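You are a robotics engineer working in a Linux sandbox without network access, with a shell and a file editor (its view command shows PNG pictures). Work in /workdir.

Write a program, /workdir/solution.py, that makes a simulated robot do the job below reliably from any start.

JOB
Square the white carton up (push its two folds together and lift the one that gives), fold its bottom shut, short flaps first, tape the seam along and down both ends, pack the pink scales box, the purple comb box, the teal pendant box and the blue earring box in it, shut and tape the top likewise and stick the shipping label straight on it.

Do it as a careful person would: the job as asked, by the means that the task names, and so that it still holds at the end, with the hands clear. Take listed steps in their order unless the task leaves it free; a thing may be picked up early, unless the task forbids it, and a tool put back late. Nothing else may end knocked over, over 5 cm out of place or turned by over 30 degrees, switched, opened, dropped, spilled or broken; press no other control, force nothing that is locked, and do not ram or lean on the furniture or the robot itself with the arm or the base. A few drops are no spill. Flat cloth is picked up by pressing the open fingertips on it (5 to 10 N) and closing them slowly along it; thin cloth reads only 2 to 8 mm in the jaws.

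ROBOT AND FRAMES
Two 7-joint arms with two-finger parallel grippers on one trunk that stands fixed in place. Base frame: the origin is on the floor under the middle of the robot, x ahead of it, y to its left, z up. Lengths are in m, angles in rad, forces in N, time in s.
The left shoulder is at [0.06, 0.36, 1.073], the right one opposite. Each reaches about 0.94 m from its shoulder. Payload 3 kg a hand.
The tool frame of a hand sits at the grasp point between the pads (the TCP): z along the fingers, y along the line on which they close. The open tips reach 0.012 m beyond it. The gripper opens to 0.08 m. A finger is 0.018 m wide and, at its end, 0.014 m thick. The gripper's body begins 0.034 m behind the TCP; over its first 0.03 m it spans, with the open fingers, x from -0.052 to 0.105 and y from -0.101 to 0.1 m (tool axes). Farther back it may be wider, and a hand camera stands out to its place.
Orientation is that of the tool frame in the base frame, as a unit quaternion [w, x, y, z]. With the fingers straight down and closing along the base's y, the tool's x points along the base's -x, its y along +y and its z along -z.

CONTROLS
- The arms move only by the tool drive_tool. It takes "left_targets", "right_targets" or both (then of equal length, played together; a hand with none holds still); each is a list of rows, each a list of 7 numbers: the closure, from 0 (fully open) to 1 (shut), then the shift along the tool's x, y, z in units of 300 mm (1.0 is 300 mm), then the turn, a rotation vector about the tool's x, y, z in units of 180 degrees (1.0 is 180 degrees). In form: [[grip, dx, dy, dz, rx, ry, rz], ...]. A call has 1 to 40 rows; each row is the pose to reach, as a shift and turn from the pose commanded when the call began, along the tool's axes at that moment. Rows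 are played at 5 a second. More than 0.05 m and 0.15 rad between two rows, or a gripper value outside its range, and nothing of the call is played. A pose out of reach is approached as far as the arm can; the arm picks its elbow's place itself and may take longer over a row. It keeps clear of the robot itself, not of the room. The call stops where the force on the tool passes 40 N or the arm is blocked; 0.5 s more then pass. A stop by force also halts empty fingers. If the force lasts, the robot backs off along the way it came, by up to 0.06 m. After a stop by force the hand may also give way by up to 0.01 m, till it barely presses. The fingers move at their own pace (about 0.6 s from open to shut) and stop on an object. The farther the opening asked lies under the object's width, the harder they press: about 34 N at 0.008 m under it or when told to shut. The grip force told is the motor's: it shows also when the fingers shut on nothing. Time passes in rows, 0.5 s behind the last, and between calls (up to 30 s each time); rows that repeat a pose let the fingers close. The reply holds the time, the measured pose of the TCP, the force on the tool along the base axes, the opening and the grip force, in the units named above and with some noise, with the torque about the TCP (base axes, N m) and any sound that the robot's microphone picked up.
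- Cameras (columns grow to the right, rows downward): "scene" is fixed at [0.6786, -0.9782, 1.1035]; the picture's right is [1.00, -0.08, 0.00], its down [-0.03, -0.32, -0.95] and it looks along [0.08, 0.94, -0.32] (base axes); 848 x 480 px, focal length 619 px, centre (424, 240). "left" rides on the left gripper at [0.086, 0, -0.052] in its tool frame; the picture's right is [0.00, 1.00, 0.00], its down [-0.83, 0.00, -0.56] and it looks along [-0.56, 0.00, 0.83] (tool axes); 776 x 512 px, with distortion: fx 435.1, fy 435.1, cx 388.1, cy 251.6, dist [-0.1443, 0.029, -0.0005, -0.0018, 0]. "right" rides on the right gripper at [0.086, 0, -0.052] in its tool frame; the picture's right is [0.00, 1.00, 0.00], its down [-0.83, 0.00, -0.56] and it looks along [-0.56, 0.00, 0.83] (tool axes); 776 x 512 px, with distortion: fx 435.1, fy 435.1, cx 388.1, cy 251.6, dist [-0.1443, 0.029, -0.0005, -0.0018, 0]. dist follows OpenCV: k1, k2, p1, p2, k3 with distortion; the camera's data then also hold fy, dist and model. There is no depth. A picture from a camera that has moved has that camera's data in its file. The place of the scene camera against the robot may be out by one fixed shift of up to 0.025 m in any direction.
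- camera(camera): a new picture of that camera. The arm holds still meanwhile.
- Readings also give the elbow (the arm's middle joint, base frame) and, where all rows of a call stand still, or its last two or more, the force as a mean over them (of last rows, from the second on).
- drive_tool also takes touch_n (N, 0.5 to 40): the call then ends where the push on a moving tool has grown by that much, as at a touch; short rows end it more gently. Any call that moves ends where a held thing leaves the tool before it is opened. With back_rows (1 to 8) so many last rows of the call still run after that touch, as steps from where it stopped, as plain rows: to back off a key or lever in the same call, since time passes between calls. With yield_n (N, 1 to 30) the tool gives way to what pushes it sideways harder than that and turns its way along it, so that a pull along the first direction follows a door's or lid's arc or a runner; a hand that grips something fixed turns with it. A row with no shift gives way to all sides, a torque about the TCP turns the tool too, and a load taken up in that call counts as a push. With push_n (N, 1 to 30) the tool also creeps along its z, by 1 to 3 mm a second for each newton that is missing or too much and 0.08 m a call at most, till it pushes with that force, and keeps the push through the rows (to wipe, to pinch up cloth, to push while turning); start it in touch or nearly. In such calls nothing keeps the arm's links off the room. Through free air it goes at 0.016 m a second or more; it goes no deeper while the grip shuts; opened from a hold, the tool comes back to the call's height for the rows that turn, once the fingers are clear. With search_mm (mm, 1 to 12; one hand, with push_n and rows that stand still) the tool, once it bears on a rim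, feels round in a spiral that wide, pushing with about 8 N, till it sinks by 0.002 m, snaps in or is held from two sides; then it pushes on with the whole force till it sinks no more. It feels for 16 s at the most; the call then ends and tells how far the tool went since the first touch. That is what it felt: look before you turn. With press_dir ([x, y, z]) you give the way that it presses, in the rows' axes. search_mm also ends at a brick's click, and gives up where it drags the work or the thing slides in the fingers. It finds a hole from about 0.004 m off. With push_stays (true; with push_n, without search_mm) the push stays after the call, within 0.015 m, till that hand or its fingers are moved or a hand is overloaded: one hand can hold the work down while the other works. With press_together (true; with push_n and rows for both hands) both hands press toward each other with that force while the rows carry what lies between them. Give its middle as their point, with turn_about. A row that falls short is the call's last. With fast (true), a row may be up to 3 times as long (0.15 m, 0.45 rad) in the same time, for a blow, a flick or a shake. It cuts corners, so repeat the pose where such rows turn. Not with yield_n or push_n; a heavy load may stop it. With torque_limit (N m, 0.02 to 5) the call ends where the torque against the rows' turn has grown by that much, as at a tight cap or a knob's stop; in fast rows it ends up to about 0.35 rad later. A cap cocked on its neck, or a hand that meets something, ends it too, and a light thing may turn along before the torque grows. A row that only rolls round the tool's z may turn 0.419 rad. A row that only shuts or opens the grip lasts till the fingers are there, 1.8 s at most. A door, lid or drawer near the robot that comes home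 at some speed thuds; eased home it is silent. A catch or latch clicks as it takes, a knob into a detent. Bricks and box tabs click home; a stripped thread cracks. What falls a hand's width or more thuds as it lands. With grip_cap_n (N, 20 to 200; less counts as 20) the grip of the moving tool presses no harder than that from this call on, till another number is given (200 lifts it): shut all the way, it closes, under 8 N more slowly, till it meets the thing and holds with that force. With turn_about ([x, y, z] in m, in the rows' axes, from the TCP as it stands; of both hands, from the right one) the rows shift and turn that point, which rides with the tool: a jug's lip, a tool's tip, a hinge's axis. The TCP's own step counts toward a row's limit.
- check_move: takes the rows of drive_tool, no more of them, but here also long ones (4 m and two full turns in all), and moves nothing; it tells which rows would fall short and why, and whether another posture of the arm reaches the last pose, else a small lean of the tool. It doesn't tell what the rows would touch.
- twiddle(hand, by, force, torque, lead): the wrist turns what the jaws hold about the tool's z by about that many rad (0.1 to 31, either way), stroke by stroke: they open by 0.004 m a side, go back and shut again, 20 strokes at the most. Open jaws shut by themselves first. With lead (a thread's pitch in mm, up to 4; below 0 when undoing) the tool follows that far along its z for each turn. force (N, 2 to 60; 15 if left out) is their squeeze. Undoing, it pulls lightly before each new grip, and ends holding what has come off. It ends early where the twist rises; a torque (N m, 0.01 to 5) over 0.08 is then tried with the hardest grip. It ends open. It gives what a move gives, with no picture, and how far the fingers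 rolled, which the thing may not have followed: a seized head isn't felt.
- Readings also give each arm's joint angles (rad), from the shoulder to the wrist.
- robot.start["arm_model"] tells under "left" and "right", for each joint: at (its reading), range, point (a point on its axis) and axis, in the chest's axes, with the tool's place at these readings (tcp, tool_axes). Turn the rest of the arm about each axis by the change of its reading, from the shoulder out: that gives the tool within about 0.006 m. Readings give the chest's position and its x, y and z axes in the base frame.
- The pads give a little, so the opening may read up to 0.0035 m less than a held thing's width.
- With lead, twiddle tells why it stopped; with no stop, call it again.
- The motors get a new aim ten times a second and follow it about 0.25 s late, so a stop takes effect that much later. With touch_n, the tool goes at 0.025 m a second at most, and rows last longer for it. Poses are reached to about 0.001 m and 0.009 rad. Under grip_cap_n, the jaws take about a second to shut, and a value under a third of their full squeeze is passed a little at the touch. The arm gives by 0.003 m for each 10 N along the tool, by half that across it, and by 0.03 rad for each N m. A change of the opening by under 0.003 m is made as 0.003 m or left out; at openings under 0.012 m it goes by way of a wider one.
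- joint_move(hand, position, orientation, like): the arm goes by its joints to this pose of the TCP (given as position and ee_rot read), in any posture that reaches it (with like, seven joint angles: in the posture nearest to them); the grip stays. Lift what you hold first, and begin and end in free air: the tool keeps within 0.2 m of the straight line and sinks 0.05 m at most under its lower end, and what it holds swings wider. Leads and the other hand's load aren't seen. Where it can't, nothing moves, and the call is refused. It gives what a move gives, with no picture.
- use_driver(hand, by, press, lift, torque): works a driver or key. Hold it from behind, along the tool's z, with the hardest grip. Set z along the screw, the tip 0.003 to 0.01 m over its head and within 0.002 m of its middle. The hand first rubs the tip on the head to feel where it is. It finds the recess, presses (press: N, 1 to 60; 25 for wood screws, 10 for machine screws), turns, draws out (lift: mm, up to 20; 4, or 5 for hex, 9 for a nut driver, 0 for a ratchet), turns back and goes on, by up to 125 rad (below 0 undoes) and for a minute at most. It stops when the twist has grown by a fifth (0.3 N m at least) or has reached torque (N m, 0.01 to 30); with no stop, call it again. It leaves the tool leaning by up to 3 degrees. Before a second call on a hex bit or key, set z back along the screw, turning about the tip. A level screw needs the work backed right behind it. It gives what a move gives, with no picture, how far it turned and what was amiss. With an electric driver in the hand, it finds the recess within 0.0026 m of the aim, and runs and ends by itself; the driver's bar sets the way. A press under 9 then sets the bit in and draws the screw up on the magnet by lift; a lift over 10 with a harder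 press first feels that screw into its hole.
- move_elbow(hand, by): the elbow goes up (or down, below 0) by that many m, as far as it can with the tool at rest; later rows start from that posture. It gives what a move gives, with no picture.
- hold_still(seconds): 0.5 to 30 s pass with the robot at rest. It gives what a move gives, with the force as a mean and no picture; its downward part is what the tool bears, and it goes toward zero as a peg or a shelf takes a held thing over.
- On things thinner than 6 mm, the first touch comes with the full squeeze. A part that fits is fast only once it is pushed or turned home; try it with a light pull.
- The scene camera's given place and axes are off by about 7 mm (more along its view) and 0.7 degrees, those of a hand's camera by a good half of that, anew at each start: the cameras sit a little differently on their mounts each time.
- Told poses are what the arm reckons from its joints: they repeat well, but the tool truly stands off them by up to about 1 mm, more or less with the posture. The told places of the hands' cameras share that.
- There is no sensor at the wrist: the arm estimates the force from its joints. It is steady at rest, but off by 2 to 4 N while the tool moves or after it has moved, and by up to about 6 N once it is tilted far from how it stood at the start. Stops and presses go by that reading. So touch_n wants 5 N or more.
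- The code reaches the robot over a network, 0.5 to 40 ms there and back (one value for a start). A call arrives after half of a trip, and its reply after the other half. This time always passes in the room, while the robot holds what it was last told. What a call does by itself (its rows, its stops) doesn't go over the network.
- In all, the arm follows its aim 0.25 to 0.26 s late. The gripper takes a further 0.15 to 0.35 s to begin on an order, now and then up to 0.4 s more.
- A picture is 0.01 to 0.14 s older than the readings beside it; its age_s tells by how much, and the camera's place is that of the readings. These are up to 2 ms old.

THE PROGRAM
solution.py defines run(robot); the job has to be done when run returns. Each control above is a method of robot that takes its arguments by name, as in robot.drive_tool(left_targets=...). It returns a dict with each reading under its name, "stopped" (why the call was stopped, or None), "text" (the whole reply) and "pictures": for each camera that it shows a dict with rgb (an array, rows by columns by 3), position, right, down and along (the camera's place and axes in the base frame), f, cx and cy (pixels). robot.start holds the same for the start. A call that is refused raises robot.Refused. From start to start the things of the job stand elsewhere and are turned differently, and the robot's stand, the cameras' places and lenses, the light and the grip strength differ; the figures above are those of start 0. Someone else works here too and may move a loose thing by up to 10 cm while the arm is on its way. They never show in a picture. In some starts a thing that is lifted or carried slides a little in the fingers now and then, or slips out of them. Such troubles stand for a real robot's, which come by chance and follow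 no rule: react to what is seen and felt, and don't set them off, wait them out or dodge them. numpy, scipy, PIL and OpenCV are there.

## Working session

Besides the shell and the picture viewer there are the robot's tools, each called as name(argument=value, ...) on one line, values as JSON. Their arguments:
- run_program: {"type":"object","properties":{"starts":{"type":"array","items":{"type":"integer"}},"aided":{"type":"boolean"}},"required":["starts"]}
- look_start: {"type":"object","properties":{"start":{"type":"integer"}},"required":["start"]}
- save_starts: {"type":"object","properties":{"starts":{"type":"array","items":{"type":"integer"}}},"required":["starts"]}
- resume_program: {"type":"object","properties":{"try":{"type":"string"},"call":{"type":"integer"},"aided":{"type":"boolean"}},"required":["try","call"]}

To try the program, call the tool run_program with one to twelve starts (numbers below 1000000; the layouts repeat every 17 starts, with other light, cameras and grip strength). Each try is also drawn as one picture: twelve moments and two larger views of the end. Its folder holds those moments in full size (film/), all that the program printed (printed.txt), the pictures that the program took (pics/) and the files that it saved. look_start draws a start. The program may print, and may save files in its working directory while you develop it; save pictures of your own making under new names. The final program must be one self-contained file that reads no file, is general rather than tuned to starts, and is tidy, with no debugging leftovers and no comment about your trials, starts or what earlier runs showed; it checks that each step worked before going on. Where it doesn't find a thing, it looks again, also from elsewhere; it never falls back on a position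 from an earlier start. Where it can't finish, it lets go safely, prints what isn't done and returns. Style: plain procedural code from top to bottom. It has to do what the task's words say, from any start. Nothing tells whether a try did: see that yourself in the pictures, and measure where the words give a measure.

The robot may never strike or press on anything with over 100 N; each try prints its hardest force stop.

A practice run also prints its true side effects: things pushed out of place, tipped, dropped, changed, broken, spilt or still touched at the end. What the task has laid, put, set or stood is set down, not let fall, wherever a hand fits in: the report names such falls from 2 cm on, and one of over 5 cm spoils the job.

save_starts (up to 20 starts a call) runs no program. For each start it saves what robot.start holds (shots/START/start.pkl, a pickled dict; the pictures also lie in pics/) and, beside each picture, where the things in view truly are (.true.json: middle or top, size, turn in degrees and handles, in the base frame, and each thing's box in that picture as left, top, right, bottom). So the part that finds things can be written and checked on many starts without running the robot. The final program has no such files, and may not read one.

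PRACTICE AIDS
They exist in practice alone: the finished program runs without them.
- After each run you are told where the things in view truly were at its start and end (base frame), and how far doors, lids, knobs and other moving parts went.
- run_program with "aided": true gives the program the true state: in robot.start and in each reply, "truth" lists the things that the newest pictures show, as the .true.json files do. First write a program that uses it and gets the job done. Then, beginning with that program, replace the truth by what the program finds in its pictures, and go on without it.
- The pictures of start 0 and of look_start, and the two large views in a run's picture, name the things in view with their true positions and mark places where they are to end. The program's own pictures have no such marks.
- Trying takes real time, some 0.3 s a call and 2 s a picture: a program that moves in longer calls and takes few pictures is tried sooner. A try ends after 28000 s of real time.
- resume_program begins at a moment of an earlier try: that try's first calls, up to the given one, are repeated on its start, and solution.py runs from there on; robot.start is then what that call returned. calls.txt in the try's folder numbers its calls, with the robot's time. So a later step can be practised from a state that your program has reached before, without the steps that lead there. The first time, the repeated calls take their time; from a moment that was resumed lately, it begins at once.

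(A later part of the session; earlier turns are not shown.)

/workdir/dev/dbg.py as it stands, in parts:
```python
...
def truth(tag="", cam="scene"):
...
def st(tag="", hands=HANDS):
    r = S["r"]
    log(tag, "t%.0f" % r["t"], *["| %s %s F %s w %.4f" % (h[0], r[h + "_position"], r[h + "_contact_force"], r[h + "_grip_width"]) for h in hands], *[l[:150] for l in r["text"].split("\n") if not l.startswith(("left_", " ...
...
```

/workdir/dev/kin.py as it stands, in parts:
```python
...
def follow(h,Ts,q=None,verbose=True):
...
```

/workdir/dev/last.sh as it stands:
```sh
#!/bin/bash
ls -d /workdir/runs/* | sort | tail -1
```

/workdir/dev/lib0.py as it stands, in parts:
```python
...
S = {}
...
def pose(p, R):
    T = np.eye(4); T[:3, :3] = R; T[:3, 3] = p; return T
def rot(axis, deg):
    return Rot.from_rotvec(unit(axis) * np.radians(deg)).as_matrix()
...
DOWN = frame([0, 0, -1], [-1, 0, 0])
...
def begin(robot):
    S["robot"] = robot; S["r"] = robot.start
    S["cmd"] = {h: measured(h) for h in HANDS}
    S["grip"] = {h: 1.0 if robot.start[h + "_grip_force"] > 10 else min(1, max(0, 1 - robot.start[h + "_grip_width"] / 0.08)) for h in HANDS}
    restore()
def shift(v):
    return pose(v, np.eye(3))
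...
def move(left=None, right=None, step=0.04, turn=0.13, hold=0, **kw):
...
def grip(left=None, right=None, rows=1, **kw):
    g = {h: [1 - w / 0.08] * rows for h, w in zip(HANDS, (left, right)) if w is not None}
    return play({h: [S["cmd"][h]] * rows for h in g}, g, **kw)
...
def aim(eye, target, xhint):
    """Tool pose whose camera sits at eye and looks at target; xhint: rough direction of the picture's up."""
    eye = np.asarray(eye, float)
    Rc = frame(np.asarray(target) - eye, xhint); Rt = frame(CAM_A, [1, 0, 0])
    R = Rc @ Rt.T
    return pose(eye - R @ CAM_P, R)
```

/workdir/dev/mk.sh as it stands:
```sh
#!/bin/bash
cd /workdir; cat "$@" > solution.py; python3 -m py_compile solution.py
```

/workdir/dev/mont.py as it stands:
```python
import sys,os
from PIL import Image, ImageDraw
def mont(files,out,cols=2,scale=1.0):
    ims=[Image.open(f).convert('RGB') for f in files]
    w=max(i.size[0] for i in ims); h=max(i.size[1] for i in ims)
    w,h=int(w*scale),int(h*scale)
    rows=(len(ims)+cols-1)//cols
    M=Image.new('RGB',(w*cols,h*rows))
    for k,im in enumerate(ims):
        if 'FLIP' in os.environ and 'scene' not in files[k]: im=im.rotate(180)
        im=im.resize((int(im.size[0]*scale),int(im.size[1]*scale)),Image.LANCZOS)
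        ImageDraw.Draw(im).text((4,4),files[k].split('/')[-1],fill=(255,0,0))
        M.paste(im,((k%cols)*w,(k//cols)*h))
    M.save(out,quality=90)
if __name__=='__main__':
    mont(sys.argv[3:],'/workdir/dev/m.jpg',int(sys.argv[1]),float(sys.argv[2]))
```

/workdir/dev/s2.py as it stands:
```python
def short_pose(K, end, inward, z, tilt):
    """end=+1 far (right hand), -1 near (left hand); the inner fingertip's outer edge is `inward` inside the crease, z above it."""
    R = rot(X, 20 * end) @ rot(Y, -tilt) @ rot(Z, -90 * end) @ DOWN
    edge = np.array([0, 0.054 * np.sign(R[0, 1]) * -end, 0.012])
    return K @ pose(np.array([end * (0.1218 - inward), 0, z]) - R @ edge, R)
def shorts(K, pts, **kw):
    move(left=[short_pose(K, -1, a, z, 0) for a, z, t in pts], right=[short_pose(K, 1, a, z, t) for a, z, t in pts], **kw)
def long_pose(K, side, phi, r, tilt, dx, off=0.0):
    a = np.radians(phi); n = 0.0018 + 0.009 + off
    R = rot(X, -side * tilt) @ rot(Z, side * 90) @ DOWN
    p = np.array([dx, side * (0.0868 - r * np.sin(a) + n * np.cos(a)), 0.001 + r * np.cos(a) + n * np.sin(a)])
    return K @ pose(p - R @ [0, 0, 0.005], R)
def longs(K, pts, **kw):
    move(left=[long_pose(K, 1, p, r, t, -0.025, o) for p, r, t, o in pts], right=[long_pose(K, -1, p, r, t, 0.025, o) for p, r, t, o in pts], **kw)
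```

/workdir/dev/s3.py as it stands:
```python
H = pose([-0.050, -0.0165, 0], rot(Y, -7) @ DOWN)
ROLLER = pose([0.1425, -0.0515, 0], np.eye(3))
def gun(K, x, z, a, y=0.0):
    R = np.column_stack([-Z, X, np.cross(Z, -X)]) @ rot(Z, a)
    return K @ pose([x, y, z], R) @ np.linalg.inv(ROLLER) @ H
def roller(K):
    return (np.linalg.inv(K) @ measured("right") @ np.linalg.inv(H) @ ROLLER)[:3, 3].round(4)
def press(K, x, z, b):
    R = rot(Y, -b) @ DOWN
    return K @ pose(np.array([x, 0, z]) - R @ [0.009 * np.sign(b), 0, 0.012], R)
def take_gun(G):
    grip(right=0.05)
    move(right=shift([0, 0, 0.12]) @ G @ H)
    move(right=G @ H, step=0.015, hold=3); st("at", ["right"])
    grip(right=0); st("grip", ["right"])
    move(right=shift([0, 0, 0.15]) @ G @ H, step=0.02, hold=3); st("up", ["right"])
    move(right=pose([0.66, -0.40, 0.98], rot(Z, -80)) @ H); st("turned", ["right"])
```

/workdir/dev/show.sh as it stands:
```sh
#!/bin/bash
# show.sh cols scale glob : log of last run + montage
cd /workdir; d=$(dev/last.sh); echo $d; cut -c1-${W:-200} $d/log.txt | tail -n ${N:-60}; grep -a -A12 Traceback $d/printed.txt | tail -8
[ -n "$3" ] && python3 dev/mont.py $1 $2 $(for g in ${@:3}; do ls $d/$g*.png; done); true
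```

View /workdir/dev/m.jpg

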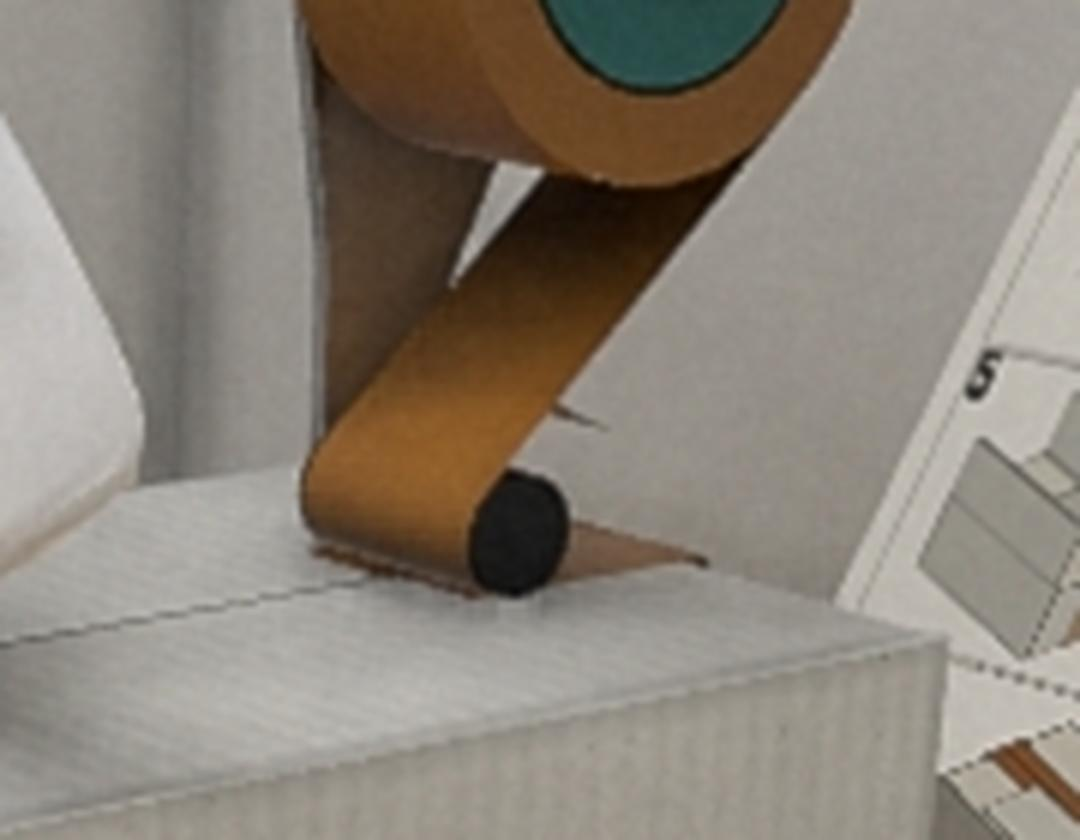

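```bash
cd /workdir; cat > dev/k1.py <<'EOF'
import sys; sys.path.insert(0,'dev')
exec(open('dev/lib0.py').read()); X,Y,Z=np.eye(3)
exec(open('dev/s3.py').read())
import kin
np.set_printoptions(suppress=True)
K = pose([0.644, -0.144, 0.9293], rot(Z, 1))
q=[-0.386, 0.414, 0.176, 1.962, -0.065, 0.665, -0.211]
Ts=[pose([0.66, -0.40, 0.98], rot(Z, -80)) @ H, gun(K, 0.16, 0.0, 0, -0.15), gun(K,.13,-.05,0), gun(K,.07,.01,15), gun(K,-.05,.01,30), gun(K,-.12,.01,45), gun(K,-.135,0,60), gun(K,-.135,-.05,70),gun(K,-.135,-.05,80),gun(K,-.135,-.05,90),gun(K,-.135,-.05,105),gun(K,-.135,-.08,60),gun(K,-.135,-.08,30)]
kin.follow('right',Ts,q)
EOF
python3 dev/k1.py
```

```text
right [ 0.635 -0.354  0.98 ] err 0.000 worst 0.000 [ 0.06  0.18 -0.02  2.09 -0.16  0.86  1.54] margin 0.54 j7
right [ 0.842 -0.291  1.122] err 0.000 worst 0.000 [-0.29  1.11  0.28  0.63  1.18  1.69  1.4 ] margin 0.53 j4
right [ 0.809 -0.141  1.072] err 0.000 worst 0.000 [-0.16  0.86  0.31  1.18  1.26  1.4   1.15] margin 0.87 j2
right [ 0.698 -0.143  1.134] err 0.000 worst 0.000 [-0.28  0.39  0.37  1.76  1.39  1.37  0.77] margin 1.27 j4
right [ 0.528 -0.146  1.124] err 0.000 worst 0.000 [-0.36 -0.11  0.39  2.39  1.57  1.47  0.33] margin 0.64 j4
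right [ 0.413 -0.148  1.1  ] err 0.000 worst 0.000 [-0.32 -0.44  0.35  2.78  1.66  1.57  0.  ] margin 0.26 j4
right [ 0.36  -0.149  1.056] err 0.000 worst 0.000 [-0.29 -0.51  0.35  2.96  1.72  1.59 -0.38] margin 0.07 j4
right [ 0.34  -0.149  0.978] err 0.000 worst 0.000 [-0.32 -0.22  0.38  2.99  1.72  1.55 -0.86] margin 0.05 j4
right [ 0.326 -0.15   0.947] err 0.000 worst 0.000 [-0.34 -0.07  0.38  2.99  1.71  1.55 -1.17] margin 0.05 j4
right [ 0.317 -0.15   0.914] err 0.000 worst 0.000 [-0.36  0.12  0.37  2.95  1.68  1.52 -1.5 ] margin 0.08 j4
right [ 0.314 -0.15   0.863] err 0.000 worst 0.000 [-0.37  0.41  0.33  2.85  1.61  1.48 -1.93] margin 0.19 j4
right [ 0.36  -0.149  0.976] err 0.000 worst 0.000 [-0.36 -0.17  0.42  2.92  1.71  1.53 -0.67] margin 0.11 j4
right [ 0.443 -0.148  1.034] err 0.000 worst 0.000 [-0.37 -0.15  0.41  2.67  1.61  1.48  0.08] margin 0.36 j4
```

```bash
cd /workdir; cat >> dev/s3.py <<'EOF'
def side(K, x, y, z, b):
    R = rot(X, -b) @ rot(Z, -90) @ DOWN
    return K @ pose(np.array([x, y, z]) - R @ [0.009, 0, 0.012], R)
EOF
cat > dev/p.py <<'EOF'
def run(robot):
    begin(robot)
    K = pose([0.643, -0.145, 0.9293], rot(Z, 1))
    move(left=[press(K, -0.07, 0.02, 25), shift([0, 0.16, 0.03]) @ press(K, -0.07, 0.02, 25)], step=0.02); st("off"); truth("off")
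    grip(left=0.08)
    move(left=side(K, 0, 0.12, 0.06, 35)); truth("look", "left")
    move(left=side(K, 0, 0.062, 0.01, 35)); move(left=side(K, 0, 0.062, -0.01, 35), step=0.002, touch_n=10); st("side"); truth("side", "left")
    move(right=gun(K, 0.0, 0.008, 35), step=0.006, hold=3); st("top"); truth("top")
    move(right=gun(K, -0.1125, 0.008, 45), step=0.006, hold=3); st("top"); truth("top")
    c = -0.1235
    move(right=[gun(K, c + 0.003 - 0.011 * np.sin(a), -0.003 + 0.011 * np.cos(a), 45 + np.degrees(a) / 6) for a in np.radians([0, 20, 40, 60, 75, 90])], hold=3); st("edge"); truth("edge")
    move(right=gun(K, c - 0.008, -0.025, 60), step=0.004, hold=3); st("down"); truth("down")
    move(right=gun(K, c - 0.008, -0.06, 60), step=0.004, hold=3); st("down"); truth("down")
    for a in (45, 35, 25, 15):
        move(right=gun(K, c - 0.008, -0.06, a), step=0.008, hold=3, touch_n=15); st("cut %d" % a); truth("cut")
    move(right=gun(K, c - 0.05, -0.06, 15), step=0.004, hold=3); st("away"); truth("away")
EOF
dev/mk.sh dev/lib0.py dev/dbg.py dev/s1.py dev/s2.py dev/s3.py dev/p.py; python3 - <<'EOF'
exec(open('/workdir/dev/lib0.py').read()); X,Y,Z=np.eye(3)
print((rot(X,-35)@rot(Z,-90)@DOWN).round(2))
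EOF
```

```text
[[-0.    1.    0.  ]
 [ 0.82  0.   -0.57]
 [-0.57 -0.   -0.82]]
```

resume_program(try="025_start9", call=127, aided=true)

```text
start 9: the program ran to its end; ended at 243 s after 28 calls; force stops 0; side effects: parcel front bottom is still touched; parcel gun is still touched; picture: runs/026_start9/film.png
truly, at the start (base frame, m): white carton middle [0.725, -0.065, 0.742], turned -90.0 degrees; pink scales box middle [0.586, 0.123, 0.756], turned 176.0 degrees; white carton inside top [0.68, -0.065, 0.828], turned -90.0 degrees; purple comb box middle [0.718, 0.169, 0.752], turned 80.0 degrees; teal pendant box middle [0.59, 0.364, 0.754], turned -85.0 degrees; blue earring box middle [0.723, 0.354, 0.755], turned 147.0 degrees; shipping label middle [0.83, 0.17, 0.815], turned -90.0 degrees; white carton back bottom flap middle [0.631, -0.235, 0.752], turned to 0.0 degrees (shut 90.0, open 0.0); white carton right bottom flap middle [0.635, -0.27, 0.745], turned to -0.0 degrees (shut 90.0, open 0.0); white carton front bottom flap middle [0.631, -0.065, 0.742], turned to 0.0 degrees (shut 90.0, open 0.0); white carton left bottom flap middle [0.635, -0.03, 0.749], turned to 0.0 degrees (shut 90.0, open 0.0); white carton back wall middle [0.725, -0.235, 0.752], turned to 178.0 degrees (shut 90.0, open 0.0); white carton right wall middle [0.725, -0.271, 0.745], turned to 2.0 degrees (shut 90.0, open 0.0); white carton left wall middle [0.725, -0.03, 0.749], turned to 2.0 degrees (shut 90.0, open 0.0); white carton back top flap middle [0.819, -0.235, 0.752], turned to 0.0 degrees (shut 90.0, open 0.0); white carton right top flap middle [0.815, -0.27, 0.745], turned to -0.0 degrees (shut 90.0, open 0.0)
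truly, at the end (base frame, m): white carton middle [0.669, -0.055, 0.876], turned -175.0 degrees; pink scales box middle [0.586, 0.123, 0.756], turned 176.0 degrees; white carton inside top [0.676, -0.141, 0.921], turned -175.0 degrees; purple comb box middle [0.718, 0.169, 0.752], turned 80.0 degrees; teal pendant box middle [0.59, 0.364, 0.754], turned -85.0 degrees; blue earring box middle [0.723, 0.354, 0.755], turned 147.0 degrees; white carton front bottom flap middle [0.672, -0.098, 0.927], turned to 90.3 degrees (shut 90.0, open 0.0); teal tape gun middle [0.483, -0.15, 1.022], turned 1.0 degrees; white carton right bottom flap middle [0.599, -0.147, 0.921], turned to 92.6 degrees (shut 90.0, open 0.0); white carton back bottom flap middle [0.683, -0.184, 0.927], turned to 90.3 degrees (shut 90.0, open 0.0); white carton right wall middle [0.556, -0.151, 0.876], turned to 91.0 degrees (shut 90.0, open 0.0); white carton back wall middle [0.687, -0.227, 0.876], turned to 89.0 degrees (shut 90.0, open 0.0); white carton front top flap middle [0.669, -0.055, 0.783], turned to -0.1 degrees (shut 90.0, open 0.0); white carton left wall middle [0.799, -0.131, 0.876], turned to 91.0 degrees (shut 90.0, open 0.0); white carton right top flap middle [0.556, -0.151, 0.787], turned to 0.0 degrees (shut 90.0, open 0.0); white carton back top flap middle [0.687, -0.227, 0.783], turned to 0.8 degrees (shut 90.0, open 0.0)
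truly, parts that move: white carton back bottom flap turns from 90 (shut) to 0 (open) degrees: 0 at the start, 0 to 90.4 on the way, 90.3 at the end; white carton right bottom flap turns from 90 (shut) to 0 (open) degrees: -0 at the start, -0 to 92.8 on the way, 92.6 at the end; white carton front bottom flap turns from 90 (shut) to 0 (open) degrees: 0 at the start, 0 to 90.4 on the way, 90.3 at the end; white carton left bottom flap turns from 90 (shut) to 0 (open) degrees: 0 at the start, 0 to 92.8 on the way, 92.8 at the end; white carton back wall turns from 90 (shut) to 0 (open) degrees: 178 at the start, 88.9 to 178 on the way, 89 at the end; white carton right wall turns from 90 (shut) to 0 (open) degrees: 2 at the start, 2 to 91.1 on the way, 91 at the end; white carton left wall turns from 90 (shut) to 0 (open) degrees: 2 at the start, 2 to 91.1 on the way, 91 at the end; white carton back top flap turns from 90 (shut) to 0 (open) degrees: 0 at the start, 0 to 0.9 on the way, 0.8 at the end
```

```bash
cd /workdir; N=60 W=260 dev/show.sh 3 0.7 v00[1-8] v009 v01[0-3]
```

```text
/workdir/runs/026_start9
restored 198.9 198.9
off t202 | l [0.5756, 0.0141, 0.9949] F [0.3, 0.7, -0.4] w 0.0500 | r [0.6984, -0.1431, 1.1346] F [1.4, -1.4, 3.6] w 0.0220
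  #1 off None yaw None tilt None Bb=90.4 Bt=0.6 fb=90.4 lb=92.8 lw=91.0 rb=92.8 gun [0.728, -0.144, 1.09] 1.0 90
  #2 look [0.64, -0.058, 0.876] yaw -179.0 tilt 90 Bb=90.4 Bt=0.6 fb=90.4 lw=91.0 rb=92.8 gun [0.728, -0.144, 1.09] 1.0 90
side t209 | l [0.6416, -0.0828, 0.9437] F [-1.0, 3.0, 0.9] w 0.0799 | r [0.6982, -0.1432, 1.1346] F [1.3, -2.0, 0.4] w 0.0220 stopped in row 9 (left hand): the force on the tool changed by as much as was asked; the commanded pose now lies on the row's line, as
  #3 side [0.64, -0.058, 0.876] yaw -179.0 tilt 90 Bb=90.4 Bt=0.5 fb=90.4 lw=91.0 rb=92.8 gun [0.728, -0.144, 1.09] 1.0 90
top t215 | l [0.6415, -0.0829, 0.9437] F [-0.5, 2.7, 0.4] w 0.0799 | r [0.5619, -0.147, 1.1169] F [1.1, -3.3, 1.0] w 0.0218 heard: rip, rip, rip
  #4 top [0.64, -0.058, 0.876] yaw -179.0 tilt 90 Bb=90.4 Bt=0.8 fb=90.4 lw=91.0 rb=92.8 gun [0.605, -0.148, 1.085] 1.0 90
top t221 | l [0.6416, -0.0829, 0.9437] F [-0.8, 3.0, 0.7] w 0.0799 | r [0.4197, -0.1493, 1.1004] F [0.3, -1.8, -0.6] w 0.0218 heard: rip, rip, rip
  #5 top [0.64, -0.058, 0.876] yaw -179.0 tilt 90 Bb=90.4 Bt=0.8 fb=90.4 lw=91.0 rb=92.8 gun [0.467, -0.15, 1.077] 1.0 90
edge t224 | l [0.6417, -0.0829, 0.9437] F [-0.4, 2.0, 0.3] w 0.0799 | r [0.362, -0.15, 1.0554] F [-0.2, -3.0, -3.6] w 0.0220
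  #6 edge [0.641, -0.058, 0.876] yaw -179.0 tilt 90 Bb=90.4 Bt=0.8 fb=90.4 lw=91.0 rb=92.8 gun [0.414, -0.151, 1.044] 1.0 90
down t226 | l [0.6416, -0.0829, 0.9437] F [-1.0, 2.4, 0.5] w 0.0799 | r [0.3621, -0.1504, 1.0341] F [0.4, -1.6, -3.7] w 0.0220
  #7 down [0.643, -0.058, 0.876] yaw -179.0 tilt 90 Bb=90.4 Bt=0.8 fb=90.4 lw=91.0 rb=92.8 gun [0.414, -0.151, 1.023] 1.0 90
down t229 | l [0.6416, -0.0829, 0.9437] F [-1.0, 2.2, 0.3] w 0.0799 | r [0.3623, -0.1504, 0.9985] F [0.5, -2.5, -4.2] w 0.0220
  #8 down [0.643, -0.058, 0.876] yaw -179.0 tilt 90 Bb=90.4 Bt=0.8 fb=90.4 lw=91.0 rb=92.8 gun [0.415, -0.151, 0.988] 1.0 90
cut 45 t232 | l [0.6416, -0.0829, 0.9437] F [-2.2, 2.6, 0.5] w 0.0799 | r [0.3993, -0.15, 1.0325] F [0.1, -3.0, -5.1] w 0.0220
  #9 cut [0.645, -0.059, 0.876] yaw -179.0 tilt 90 Bb=90.4 Bt=0.8 fb=90.4 lw=91.0 rb=92.8 gun [0.447, -0.151, 1.009] 1.0 90
cut 35 t235 | l [0.6417, -0.0829, 0.9437] F [-0.1, 3.0, 0.9] w 0.0799 | r [0.4299, -0.1493, 1.0493] F [-1.8, -2.0, -4.6] w 0.0220 heard: snap
  #10 cut [0.647, -0.059, 0.876] yaw -179.0 tilt 90 Bb=90.4 Bt=0.8 fb=90.3 lw=91.0 rb=92.7 gun [0.473, -0.15, 1.017] 1.0 90
cut 25 t238 | l [0.6416, -0.0829, 0.9437] F [-0.5, 1.9, 1.5] w 0.0799 | r [0.4616, -0.1486, 1.061] F [-0.9, -2.2, -3.7] w 0.0220
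  #11 cut [0.656, -0.057, 0.876] yaw -177.0 tilt 90 Bb=90.3 Bt=0.8 fb=90.3 lw=91.0 rb=92.7 gun [0.499, -0.149, 1.022] 1.0 90
cut 15 t240 | l [0.6416, -0.0829, 0.9437] F [0.5, 1.3, -0.3] w 0.0799 | r [0.4952, -0.148, 1.0666] F [-1.1, -1.7, -1.7] w 0.0220
  #12 cut [0.669, -0.055, 0.876] yaw -175.0 tilt 90 Bb=90.3 Bt=0.8 fb=90.3 lw=91.0 rb=92.6 gun [0.525, -0.149, 1.022] 1.0 90
away t243 | l [0.6416, -0.0829, 0.9437] F [-0.2, 2.0, -0.2] w 0.0799 | r [0.4536, -0.1491, 1.0669] F [1.5, -2.3, -4.1] w 0.0220
  #13 away [0.669, -0.055, 0.876] yaw -175.0 tilt 90 Bb=90.3 Bt=0.8 fb=90.3 lw=91.0 rb=92.6 gun [0.483, -0.15, 1.022] 1.0 90
```

View /workdir/dev/m.jpg

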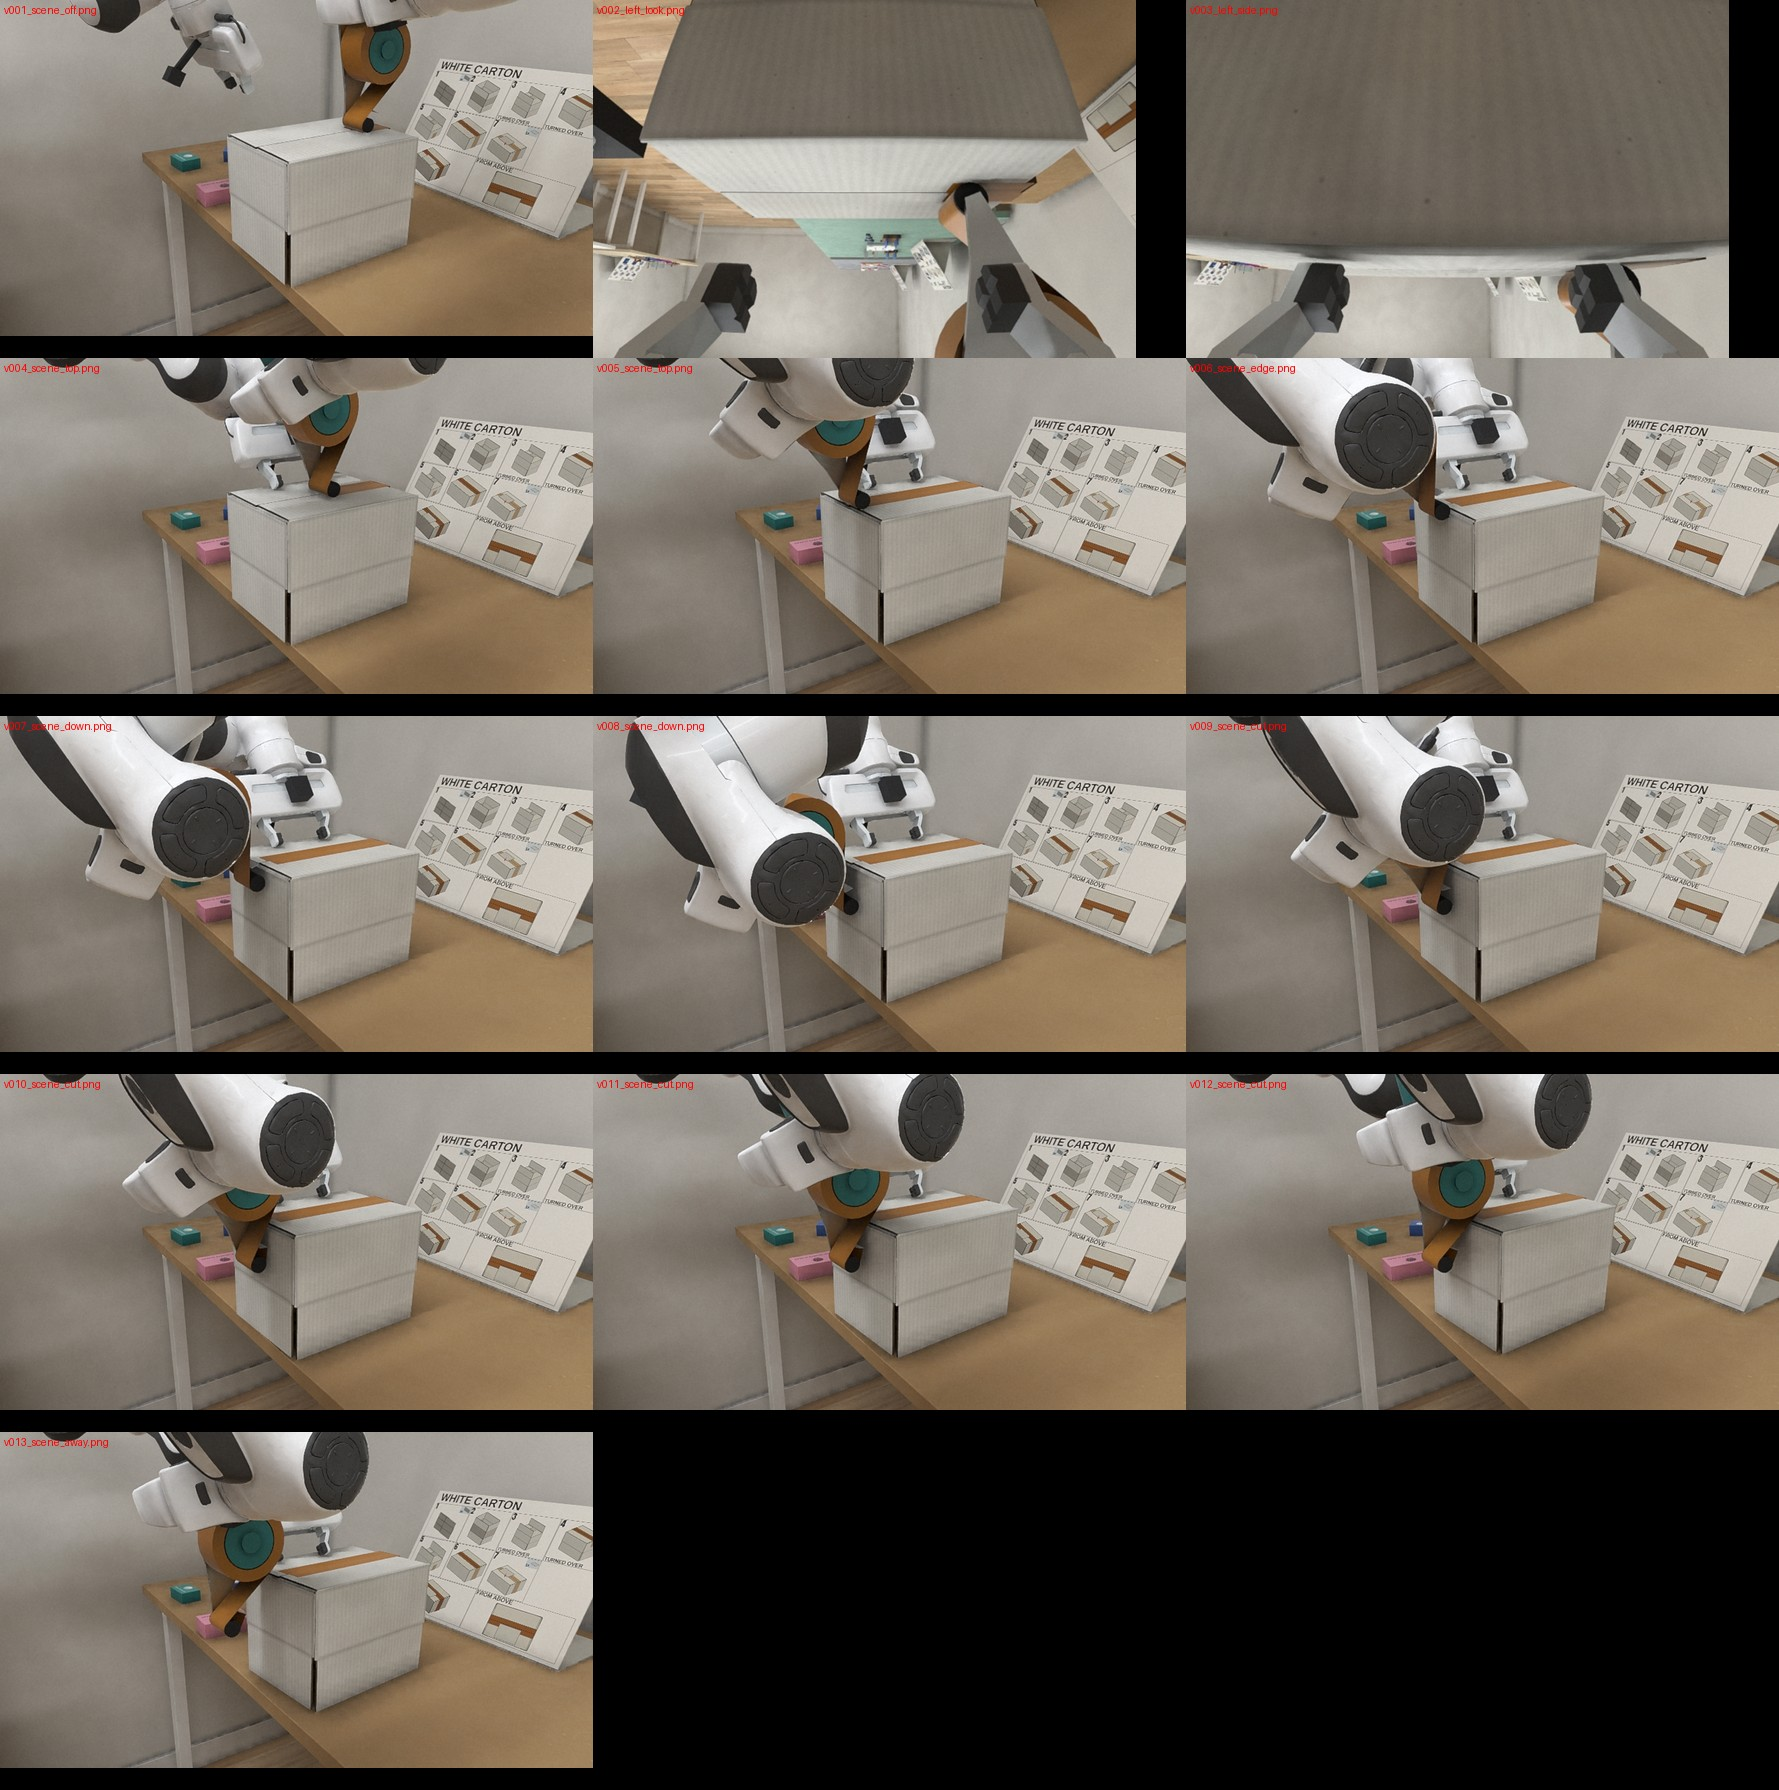

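```bash
cd /workdir
tail -29 runs/026_start9/calls.txt | head -18
cat > dev/p.py <<'EOF'
def run(robot):
    begin(robot)
    K = pose([0.643, -0.145, 0.9293], rot(Z, 1))
    move(left=shift([0, 0, -0.004]) @ S["cmd"]["left"], step=0.001, hold=3); st("side")
    c = -0.1235
    move(right=gun(K, c + 0.003, 0.008, 45), step=0.004, hold=3); st("top"); truth("top")
    for a in np.radians([20, 40, 60, 75, 90]):
        move(right=gun(K, c + 0.003 - 0.010 * np.sin(a), -0.003 + 0.011 * np.cos(a), 45 + np.degrees(a) / 6), hold=3); st("edge")
    truth("edge")
    for z in (-0.015, -0.025, -0.04, -0.06):
        move(right=gun(K, c - 0.005, z, 60), step=0.004, hold=3); st("down")
    truth("down")
    for a in (50, 45, 40, 35, 30):
        move(right=gun(K, c - 0.008, -0.06, a), step=0.008, hold=3); st("cut %d" % a)
        if "snap" in S["r"]["text"]: break
    truth("cut")
    move(right=[gun(K, c - 0.05, -0.06, 40), gun(K, c - 0.05, 0.03, 20, -0.2)], step=0.01, hold=3); st("away"); truth("away")
    move(left=shift([0, 0, 0.1]) @ S["cmd"]["left"]); move(left=aim([0.40, -0.12, 1.02], [0.54, -0.145, 0.9], [0, 0, -1])); truth("end", "left")
EOF
dev/mk.sh dev/lib0.py dev/dbg.py dev/s1.py dev/s2.py dev/s3.py dev/p.py
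```

```text
127 198.9 s drive_tool
128 201.7 s drive_tool
129 201.7 s camera
130 202.7 s drive_tool
131 205.8 s drive_tool
132 205.9 s camera
133 207.0 s drive_tool
134 209.4 s drive_tool
135 209.5 s camera
136 215.2 s drive_tool
137 215.3 s camera
138 221.3 s drive_tool
139 221.3 s camera
140 223.7 s drive_tool
141 223.7 s camera
142 226.1 s drive_tool
143 226.1 s camera
144 229.1 s drive_tool
```

resume_program(try="026_start9", call=138, aided=true)

```text
start 9: the program ran to its end; ended at 258 s after 24 calls; force stops 0; side effects: parcel gun is still touched; picture: runs/027_start9/film.png
truly, at the start (base frame, m): white carton middle [0.725, -0.065, 0.742], turned -90.0 degrees; pink scales box middle [0.586, 0.123, 0.756], turned 176.0 degrees; white carton inside top [0.68, -0.065, 0.828], turned -90.0 degrees; purple comb box middle [0.718, 0.169, 0.752], turned 80.0 degrees; teal pendant box middle [0.59, 0.364, 0.754], turned -85.0 degrees; blue earring box middle [0.723, 0.354, 0.755], turned 147.0 degrees; shipping label middle [0.83, 0.17, 0.815], turned -90.0 degrees; white carton back bottom flap middle [0.631, -0.235, 0.752], turned to 0.0 degrees (shut 90.0, open 0.0); white carton right bottom flap middle [0.635, -0.27, 0.745], turned to -0.0 degrees (shut 90.0, open 0.0); white carton front bottom flap middle [0.631, -0.065, 0.742], turned to 0.0 degrees (shut 90.0, open 0.0); white carton left bottom flap middle [0.635, -0.03, 0.749], turned to 0.0 degrees (shut 90.0, open 0.0); white carton back wall middle [0.725, -0.235, 0.752], turned to 178.0 degrees (shut 90.0, open 0.0); white carton right wall middle [0.725, -0.271, 0.745], turned to 2.0 degrees (shut 90.0, open 0.0); white carton left wall middle [0.725,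 -0.03, 0.749], turned to 2.0 degrees (shut 90.0, open 0.0); white carton back top flap middle [0.819, -0.235, 0.752], turned to 0.0 degrees (shut 90.0, open 0.0); white carton right top flap middle [0.815, -0.27, 0.745], turned to -0.0 degrees (shut 90.0, open 0.0)
truly, at the end (base frame, m): white carton middle [0.666, -0.037, 0.876], turned -162.0 degrees; pink scales box middle [0.586, 0.123, 0.756], turned 176.0 degrees; white carton inside top [0.693, -0.119, 0.921], turned -162.0 degrees; purple comb box middle [0.718, 0.169, 0.752], turned 80.0 degrees; teal pendant box middle [0.59, 0.364, 0.754], turned -85.0 degrees; blue earring box middle [0.723, 0.354, 0.755], turned 147.0 degrees; shipping label middle [0.83, 0.17, 0.815], turned -90.0 degrees; teal tape gun middle [0.475, -0.357, 1.112], turned -21.0 degrees; white carton right bottom flap middle [0.619, -0.142, 0.921], turned to 92.8 degrees (shut 90.0, open 0.0); white carton right wall middle [0.578, -0.156, 0.876], turned to 91.0 degrees (shut 90.0, open 0.0); white carton front bottom flap middle [0.679, -0.078, 0.927], turned to 90.4 degrees (shut 90.0, open 0.0); white carton right top flap middle [0.578, -0.156, 0.787], turned to 0.0 degrees (shut 90.0, open 0.0); white carton back bottom flap middle [0.709, -0.16, 0.927], turned to 90.3 degrees (shut 90.0, open 0.0); white carton back wall middle [0.723, -0.201, 0.876], turned to 89.0 degrees (shut 90.0, open 0.0); white carton front top flap middle [0.666, -0.035, 0.783], turned to -1.7 degrees (shut 90.0, open 0.0); white carton back top flap middle [0.722, -0.201, 0.783], turned to 0.5 degrees (shut 90.0, open 0.0)
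truly, parts that move: white carton back bottom flap turns from 90 (shut) to 0 (open) degrees: 0 at the start, 0 to 90.4 on the way, 90.3 at the end; white carton right bottom flap turns from 90 (shut) to 0 (open) degrees: -0 at the start, -0 to 92.8 on the way, 92.8 at the end; white carton front bottom flap turns from 90 (shut) to 0 (open) degrees: 0 at the start, 0 to 90.4 on the way, 90.4 at the end; white carton left bottom flap turns from 90 (shut) to 0 (open) degrees: 0 at the start, 0 to 92.8 on the way, 92.7 at the end; white carton back wall turns from 90 (shut) to 0 (open) degrees: 178 at the start, 89 to 178 on the way, 89 at the end; white carton right wall turns from 90 (shut) to 0 (open) degrees: 2 at the start, 2 to 91 on the way, 91 at the end; white carton left wall turns from 90 (shut) to 0 (open) degrees: 2 at the start, 2 to 91 on the way, 91 at the end; white carton back top flap turns from 90 (shut) to 0 (open) degrees: 0 at the start, 0 to 0.9 on the way, 0.5 at the end
```

```bash
cd /workdir; N=60 W=260 dev/show.sh 2 1.0 v00[1-8]
```

```text
/workdir/runs/027_start9
restored 221.3 221.3
side t223 | l [0.6415, -0.0831, 0.9436] F [-1.7, 3.4, 7.6] w 0.0799 | r [0.4194, -0.1493, 1.1005] F [0.4, -1.6, -0.8] w 0.0218
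top t225 | l [0.6415, -0.0832, 0.9436] F [-1.7, 3.2, 7.7] w 0.0799 | r [0.4114, -0.1505, 1.1001] F [0.1, -2.5, -0.7] w 0.0220
  #1 top [0.64, -0.058, 0.876] yaw -179.0 tilt 90 Bb=90.4 Bt=0.9 fb=90.4 lb=92.8 lw=91.0 rb=92.8 gun [0.459, -0.151, 1.076] 1.0 90
edge t226 | l [0.6415, -0.0833, 0.9436] F [-1.4, 3.0, 7.7] w 0.0799 | r [0.3985, -0.1497, 1.093] F [-0.2, -1.1, -4.1] w 0.0220
edge t228 | l [0.6415, -0.0833, 0.9436] F [-1.6, 3.0, 7.7] w 0.0799 | r [0.3874, -0.1497, 1.0843] F [-0.2, -1.4, -3.4] w 0.0220
edge t229 | l [0.6415, -0.0833, 0.9436] F [-1.6, 2.1, 8.1] w 0.0799 | r [0.3762, -0.1497, 1.0732] F [0.6, -2.3, -3.4] w 0.0220
edge t230 | l [0.6415, -0.0833, 0.9436] F [-1.4, 3.0, 7.5] w 0.0799 | r [0.369, -0.1502, 1.0646] F [-0.9, -2.5, -2.2] w 0.0220
edge t232 | l [0.6415, -0.0833, 0.9436] F [-1.3, 3.4, 7.6] w 0.0799 | r [0.3624, -0.1506, 1.0567] F [-2.4, -2.3, 1.5] w 0.0220 heard: rip
  #2 edge [0.64, -0.058, 0.876] yaw -179.0 tilt 90 Bb=90.4 Bt=0.9 fb=90.4 lb=92.8 lw=91.0 rb=92.8 gun [0.415, -0.151, 1.047] 1.0 90
down t234 | l [0.643, -0.0818, 0.9436] F [3.2, 4.7, 6.8] w 0.0795 | r [0.3628, -0.15, 1.048] F [-10.9, -2.1, 13.9] w 0.0223
down t235 | l [0.6428, -0.0821, 0.9435] F [3.9, 4.0, 7.0] w 0.0797 | r [0.3626, -0.15, 1.0377] F [-11.7, -2.3, 12.8] w 0.0234
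down t237 | l [0.6431, -0.082, 0.9435] F [3.9, 3.6, 6.5] w 0.0795 | r [0.3625, -0.1501, 1.0219] F [-11.9, -2.5, 12.4] w 0.0253
down t240 | l [0.6432, -0.0822, 0.9435] F [5.3, 2.7, 6.3] w 0.0795 | r [0.3628, -0.1497, 1.0018] F [-9.9, -2.6, 11.5] w 0.0279
  #3 down [0.656, -0.048, 0.876] yaw -171.0 tilt 90 Bb=90.3 fb=90.4 lb=92.7 lw=91.0 rb=92.8 gun [0.412, -0.151, 1.01] -1.0 88
cut 50 t242 | l [0.643, -0.0821, 0.9435] F [4.1, 1.4, 6.0] w 0.0795 | r [0.3847, -0.1503, 1.0267] F [-9.1, -3.7, 11.6] w 0.0287
cut 45 t243 | l [0.643, -0.0821, 0.9435] F [4.1, 1.9, 4.8] w 0.0795 | r [0.3977, -0.1494, 1.0375] F [-9.2, -3.0, 14.2] w 0.0291
cut 40 t245 | l [0.6429, -0.0822, 0.9435] F [3.9, 1.8, 5.5] w 0.0794 | r [0.4117, -0.149, 1.0468] F [-14.5, -4.4, 18.3] w 0.0298
cut 35 t247 | l [0.6428, -0.0821, 0.9435] F [0.2, 4.1, 6.7] w 0.0797 | r [0.4297, -0.1486, 1.049] F [0.4, -2.6, -3.4] w 0.0220 heard: snap
  #4 cut [0.667, -0.037, 0.876] yaw -162.0 tilt 90 Bb=90.3 fb=90.4 ft=-2.8 lb=92.7 lw=91.0 rb=92.8 gun [0.473, -0.156, 1.018] -13.0 83
away t254 | l [0.6426, -0.0824, 0.9435] F [0.5, 3.1, 7.6] w 0.0798 | r [0.4412, -0.3496, 1.1529] F [0.6, -1.9, -3.2] w 0.0220
  #5 away [0.666, -0.037, 0.876] yaw -162.0 tilt 90 Bb=90.3 fb=90.4 ft=-2.8 lb=92.7 lw=91.0 rb=92.8 gun [0.475, -0.357, 1.112] -21.0 83
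  #6 end [0.666, -0.037, 0.876] yaw -162.0 tilt 90 Bb=90.3 Bt=0.5 fb=90.4 ft=-1.7 rb=92.8 gun [0.475, -0.357, 1.112] -21.0 83
```

View /workdir/dev/m.jpg

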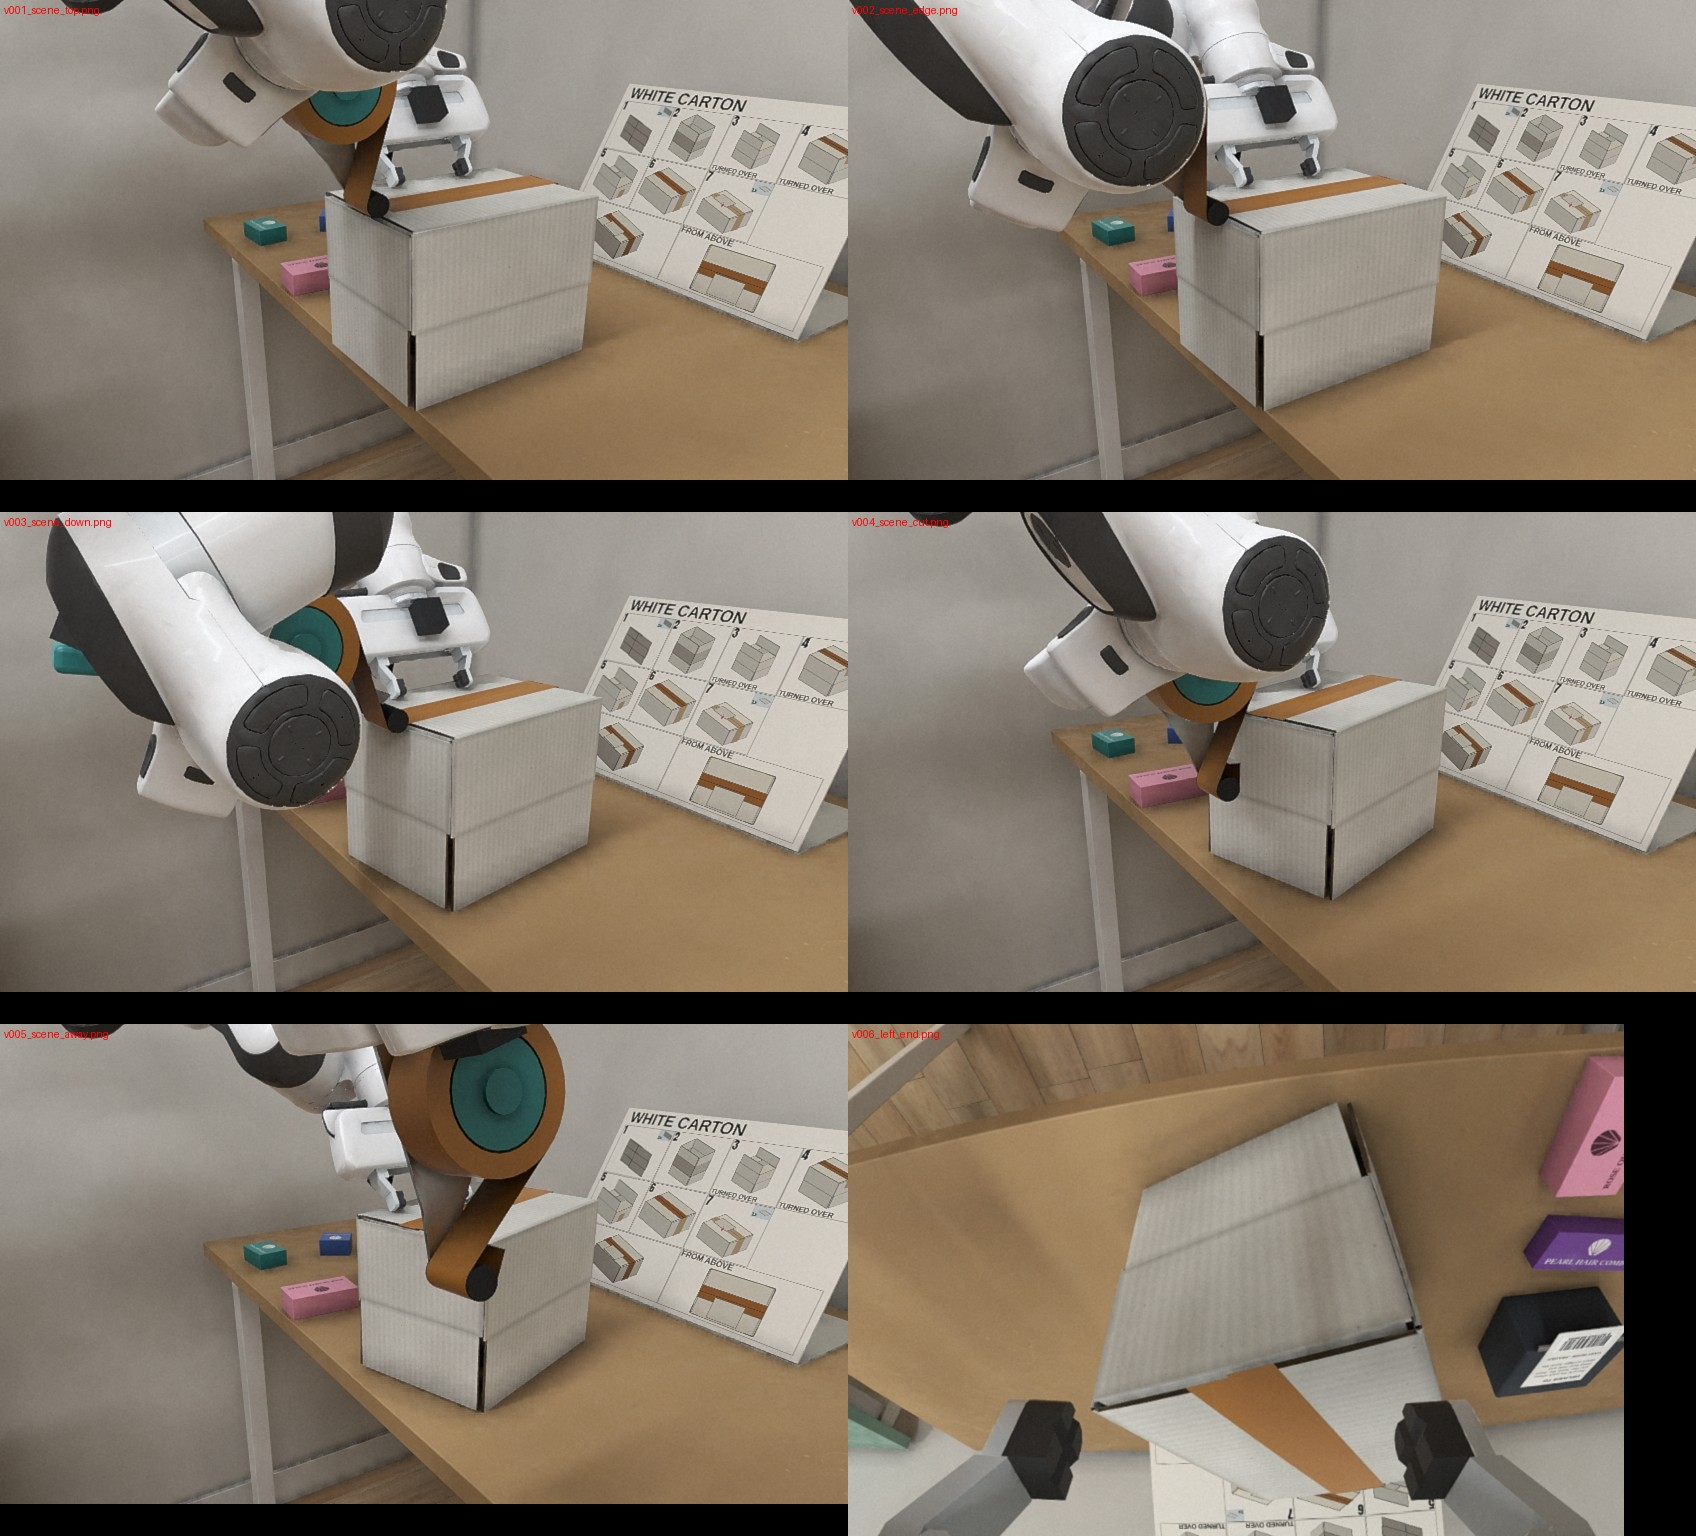

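```bash
cd /workdir
cat > dev/p.py <<'EOF'
def run(robot):
    begin(robot)
    K = pose([0.643, -0.145, 0.9293], rot(Z, 1))
    move(left=shift([0, 0, -0.008]) @ S["cmd"]["left"], step=0.001, hold=3); st("side")
    c = -0.1235
    move(right=gun(K, c + 0.003, 0.008, 45), step=0.004, hold=3); st("top")
    for x, z in ((-0.003, 0.007), (-0.008, 0.003), (-0.012, -0.003), (-0.013, -0.008)):
        move(right=gun(K, c + x, z, 48), hold=3, step=0.002); st("edge", ["right"])
    for x in (-0.011, -0.009, -0.007):
        move(right=gun(K, c + x, -0.008, 50), hold=3, step=0.002); st("in %.3f" % x, ["right"])
    truth("edge")
    for z in (-0.015, -0.025, -0.04, -0.06):
        move(right=gun(K, c - 0.007, z, 50), step=0.004, hold=3); st("down")
    truth("down")
    for a in (45, 40, 35, 30):
        move(right=gun(K, c - 0.009, -0.06, a), step=0.008, hold=3); st("cut %d" % a)
        if "snap" in S["r"]["text"]: break
    truth("cut")
    move(right=[gun(K, c - 0.05, -0.06, 40), gun(K, c - 0.05, 0.03, 20, -0.2)], step=0.01, hold=3); st("away"); truth("away")
    move(left=shift([0, 0, 0.1]) @ S["cmd"]["left"]); move(left=aim([0.40, -0.12, 1.02], [0.54, -0.145, 0.9], [0, 0, -1])); truth("end", "left")
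EOF
dev/mk.sh dev/lib0.py dev/dbg.py dev/s1.py dev/s2.py dev/s3.py dev/p.py
```

```text
(no output)
```

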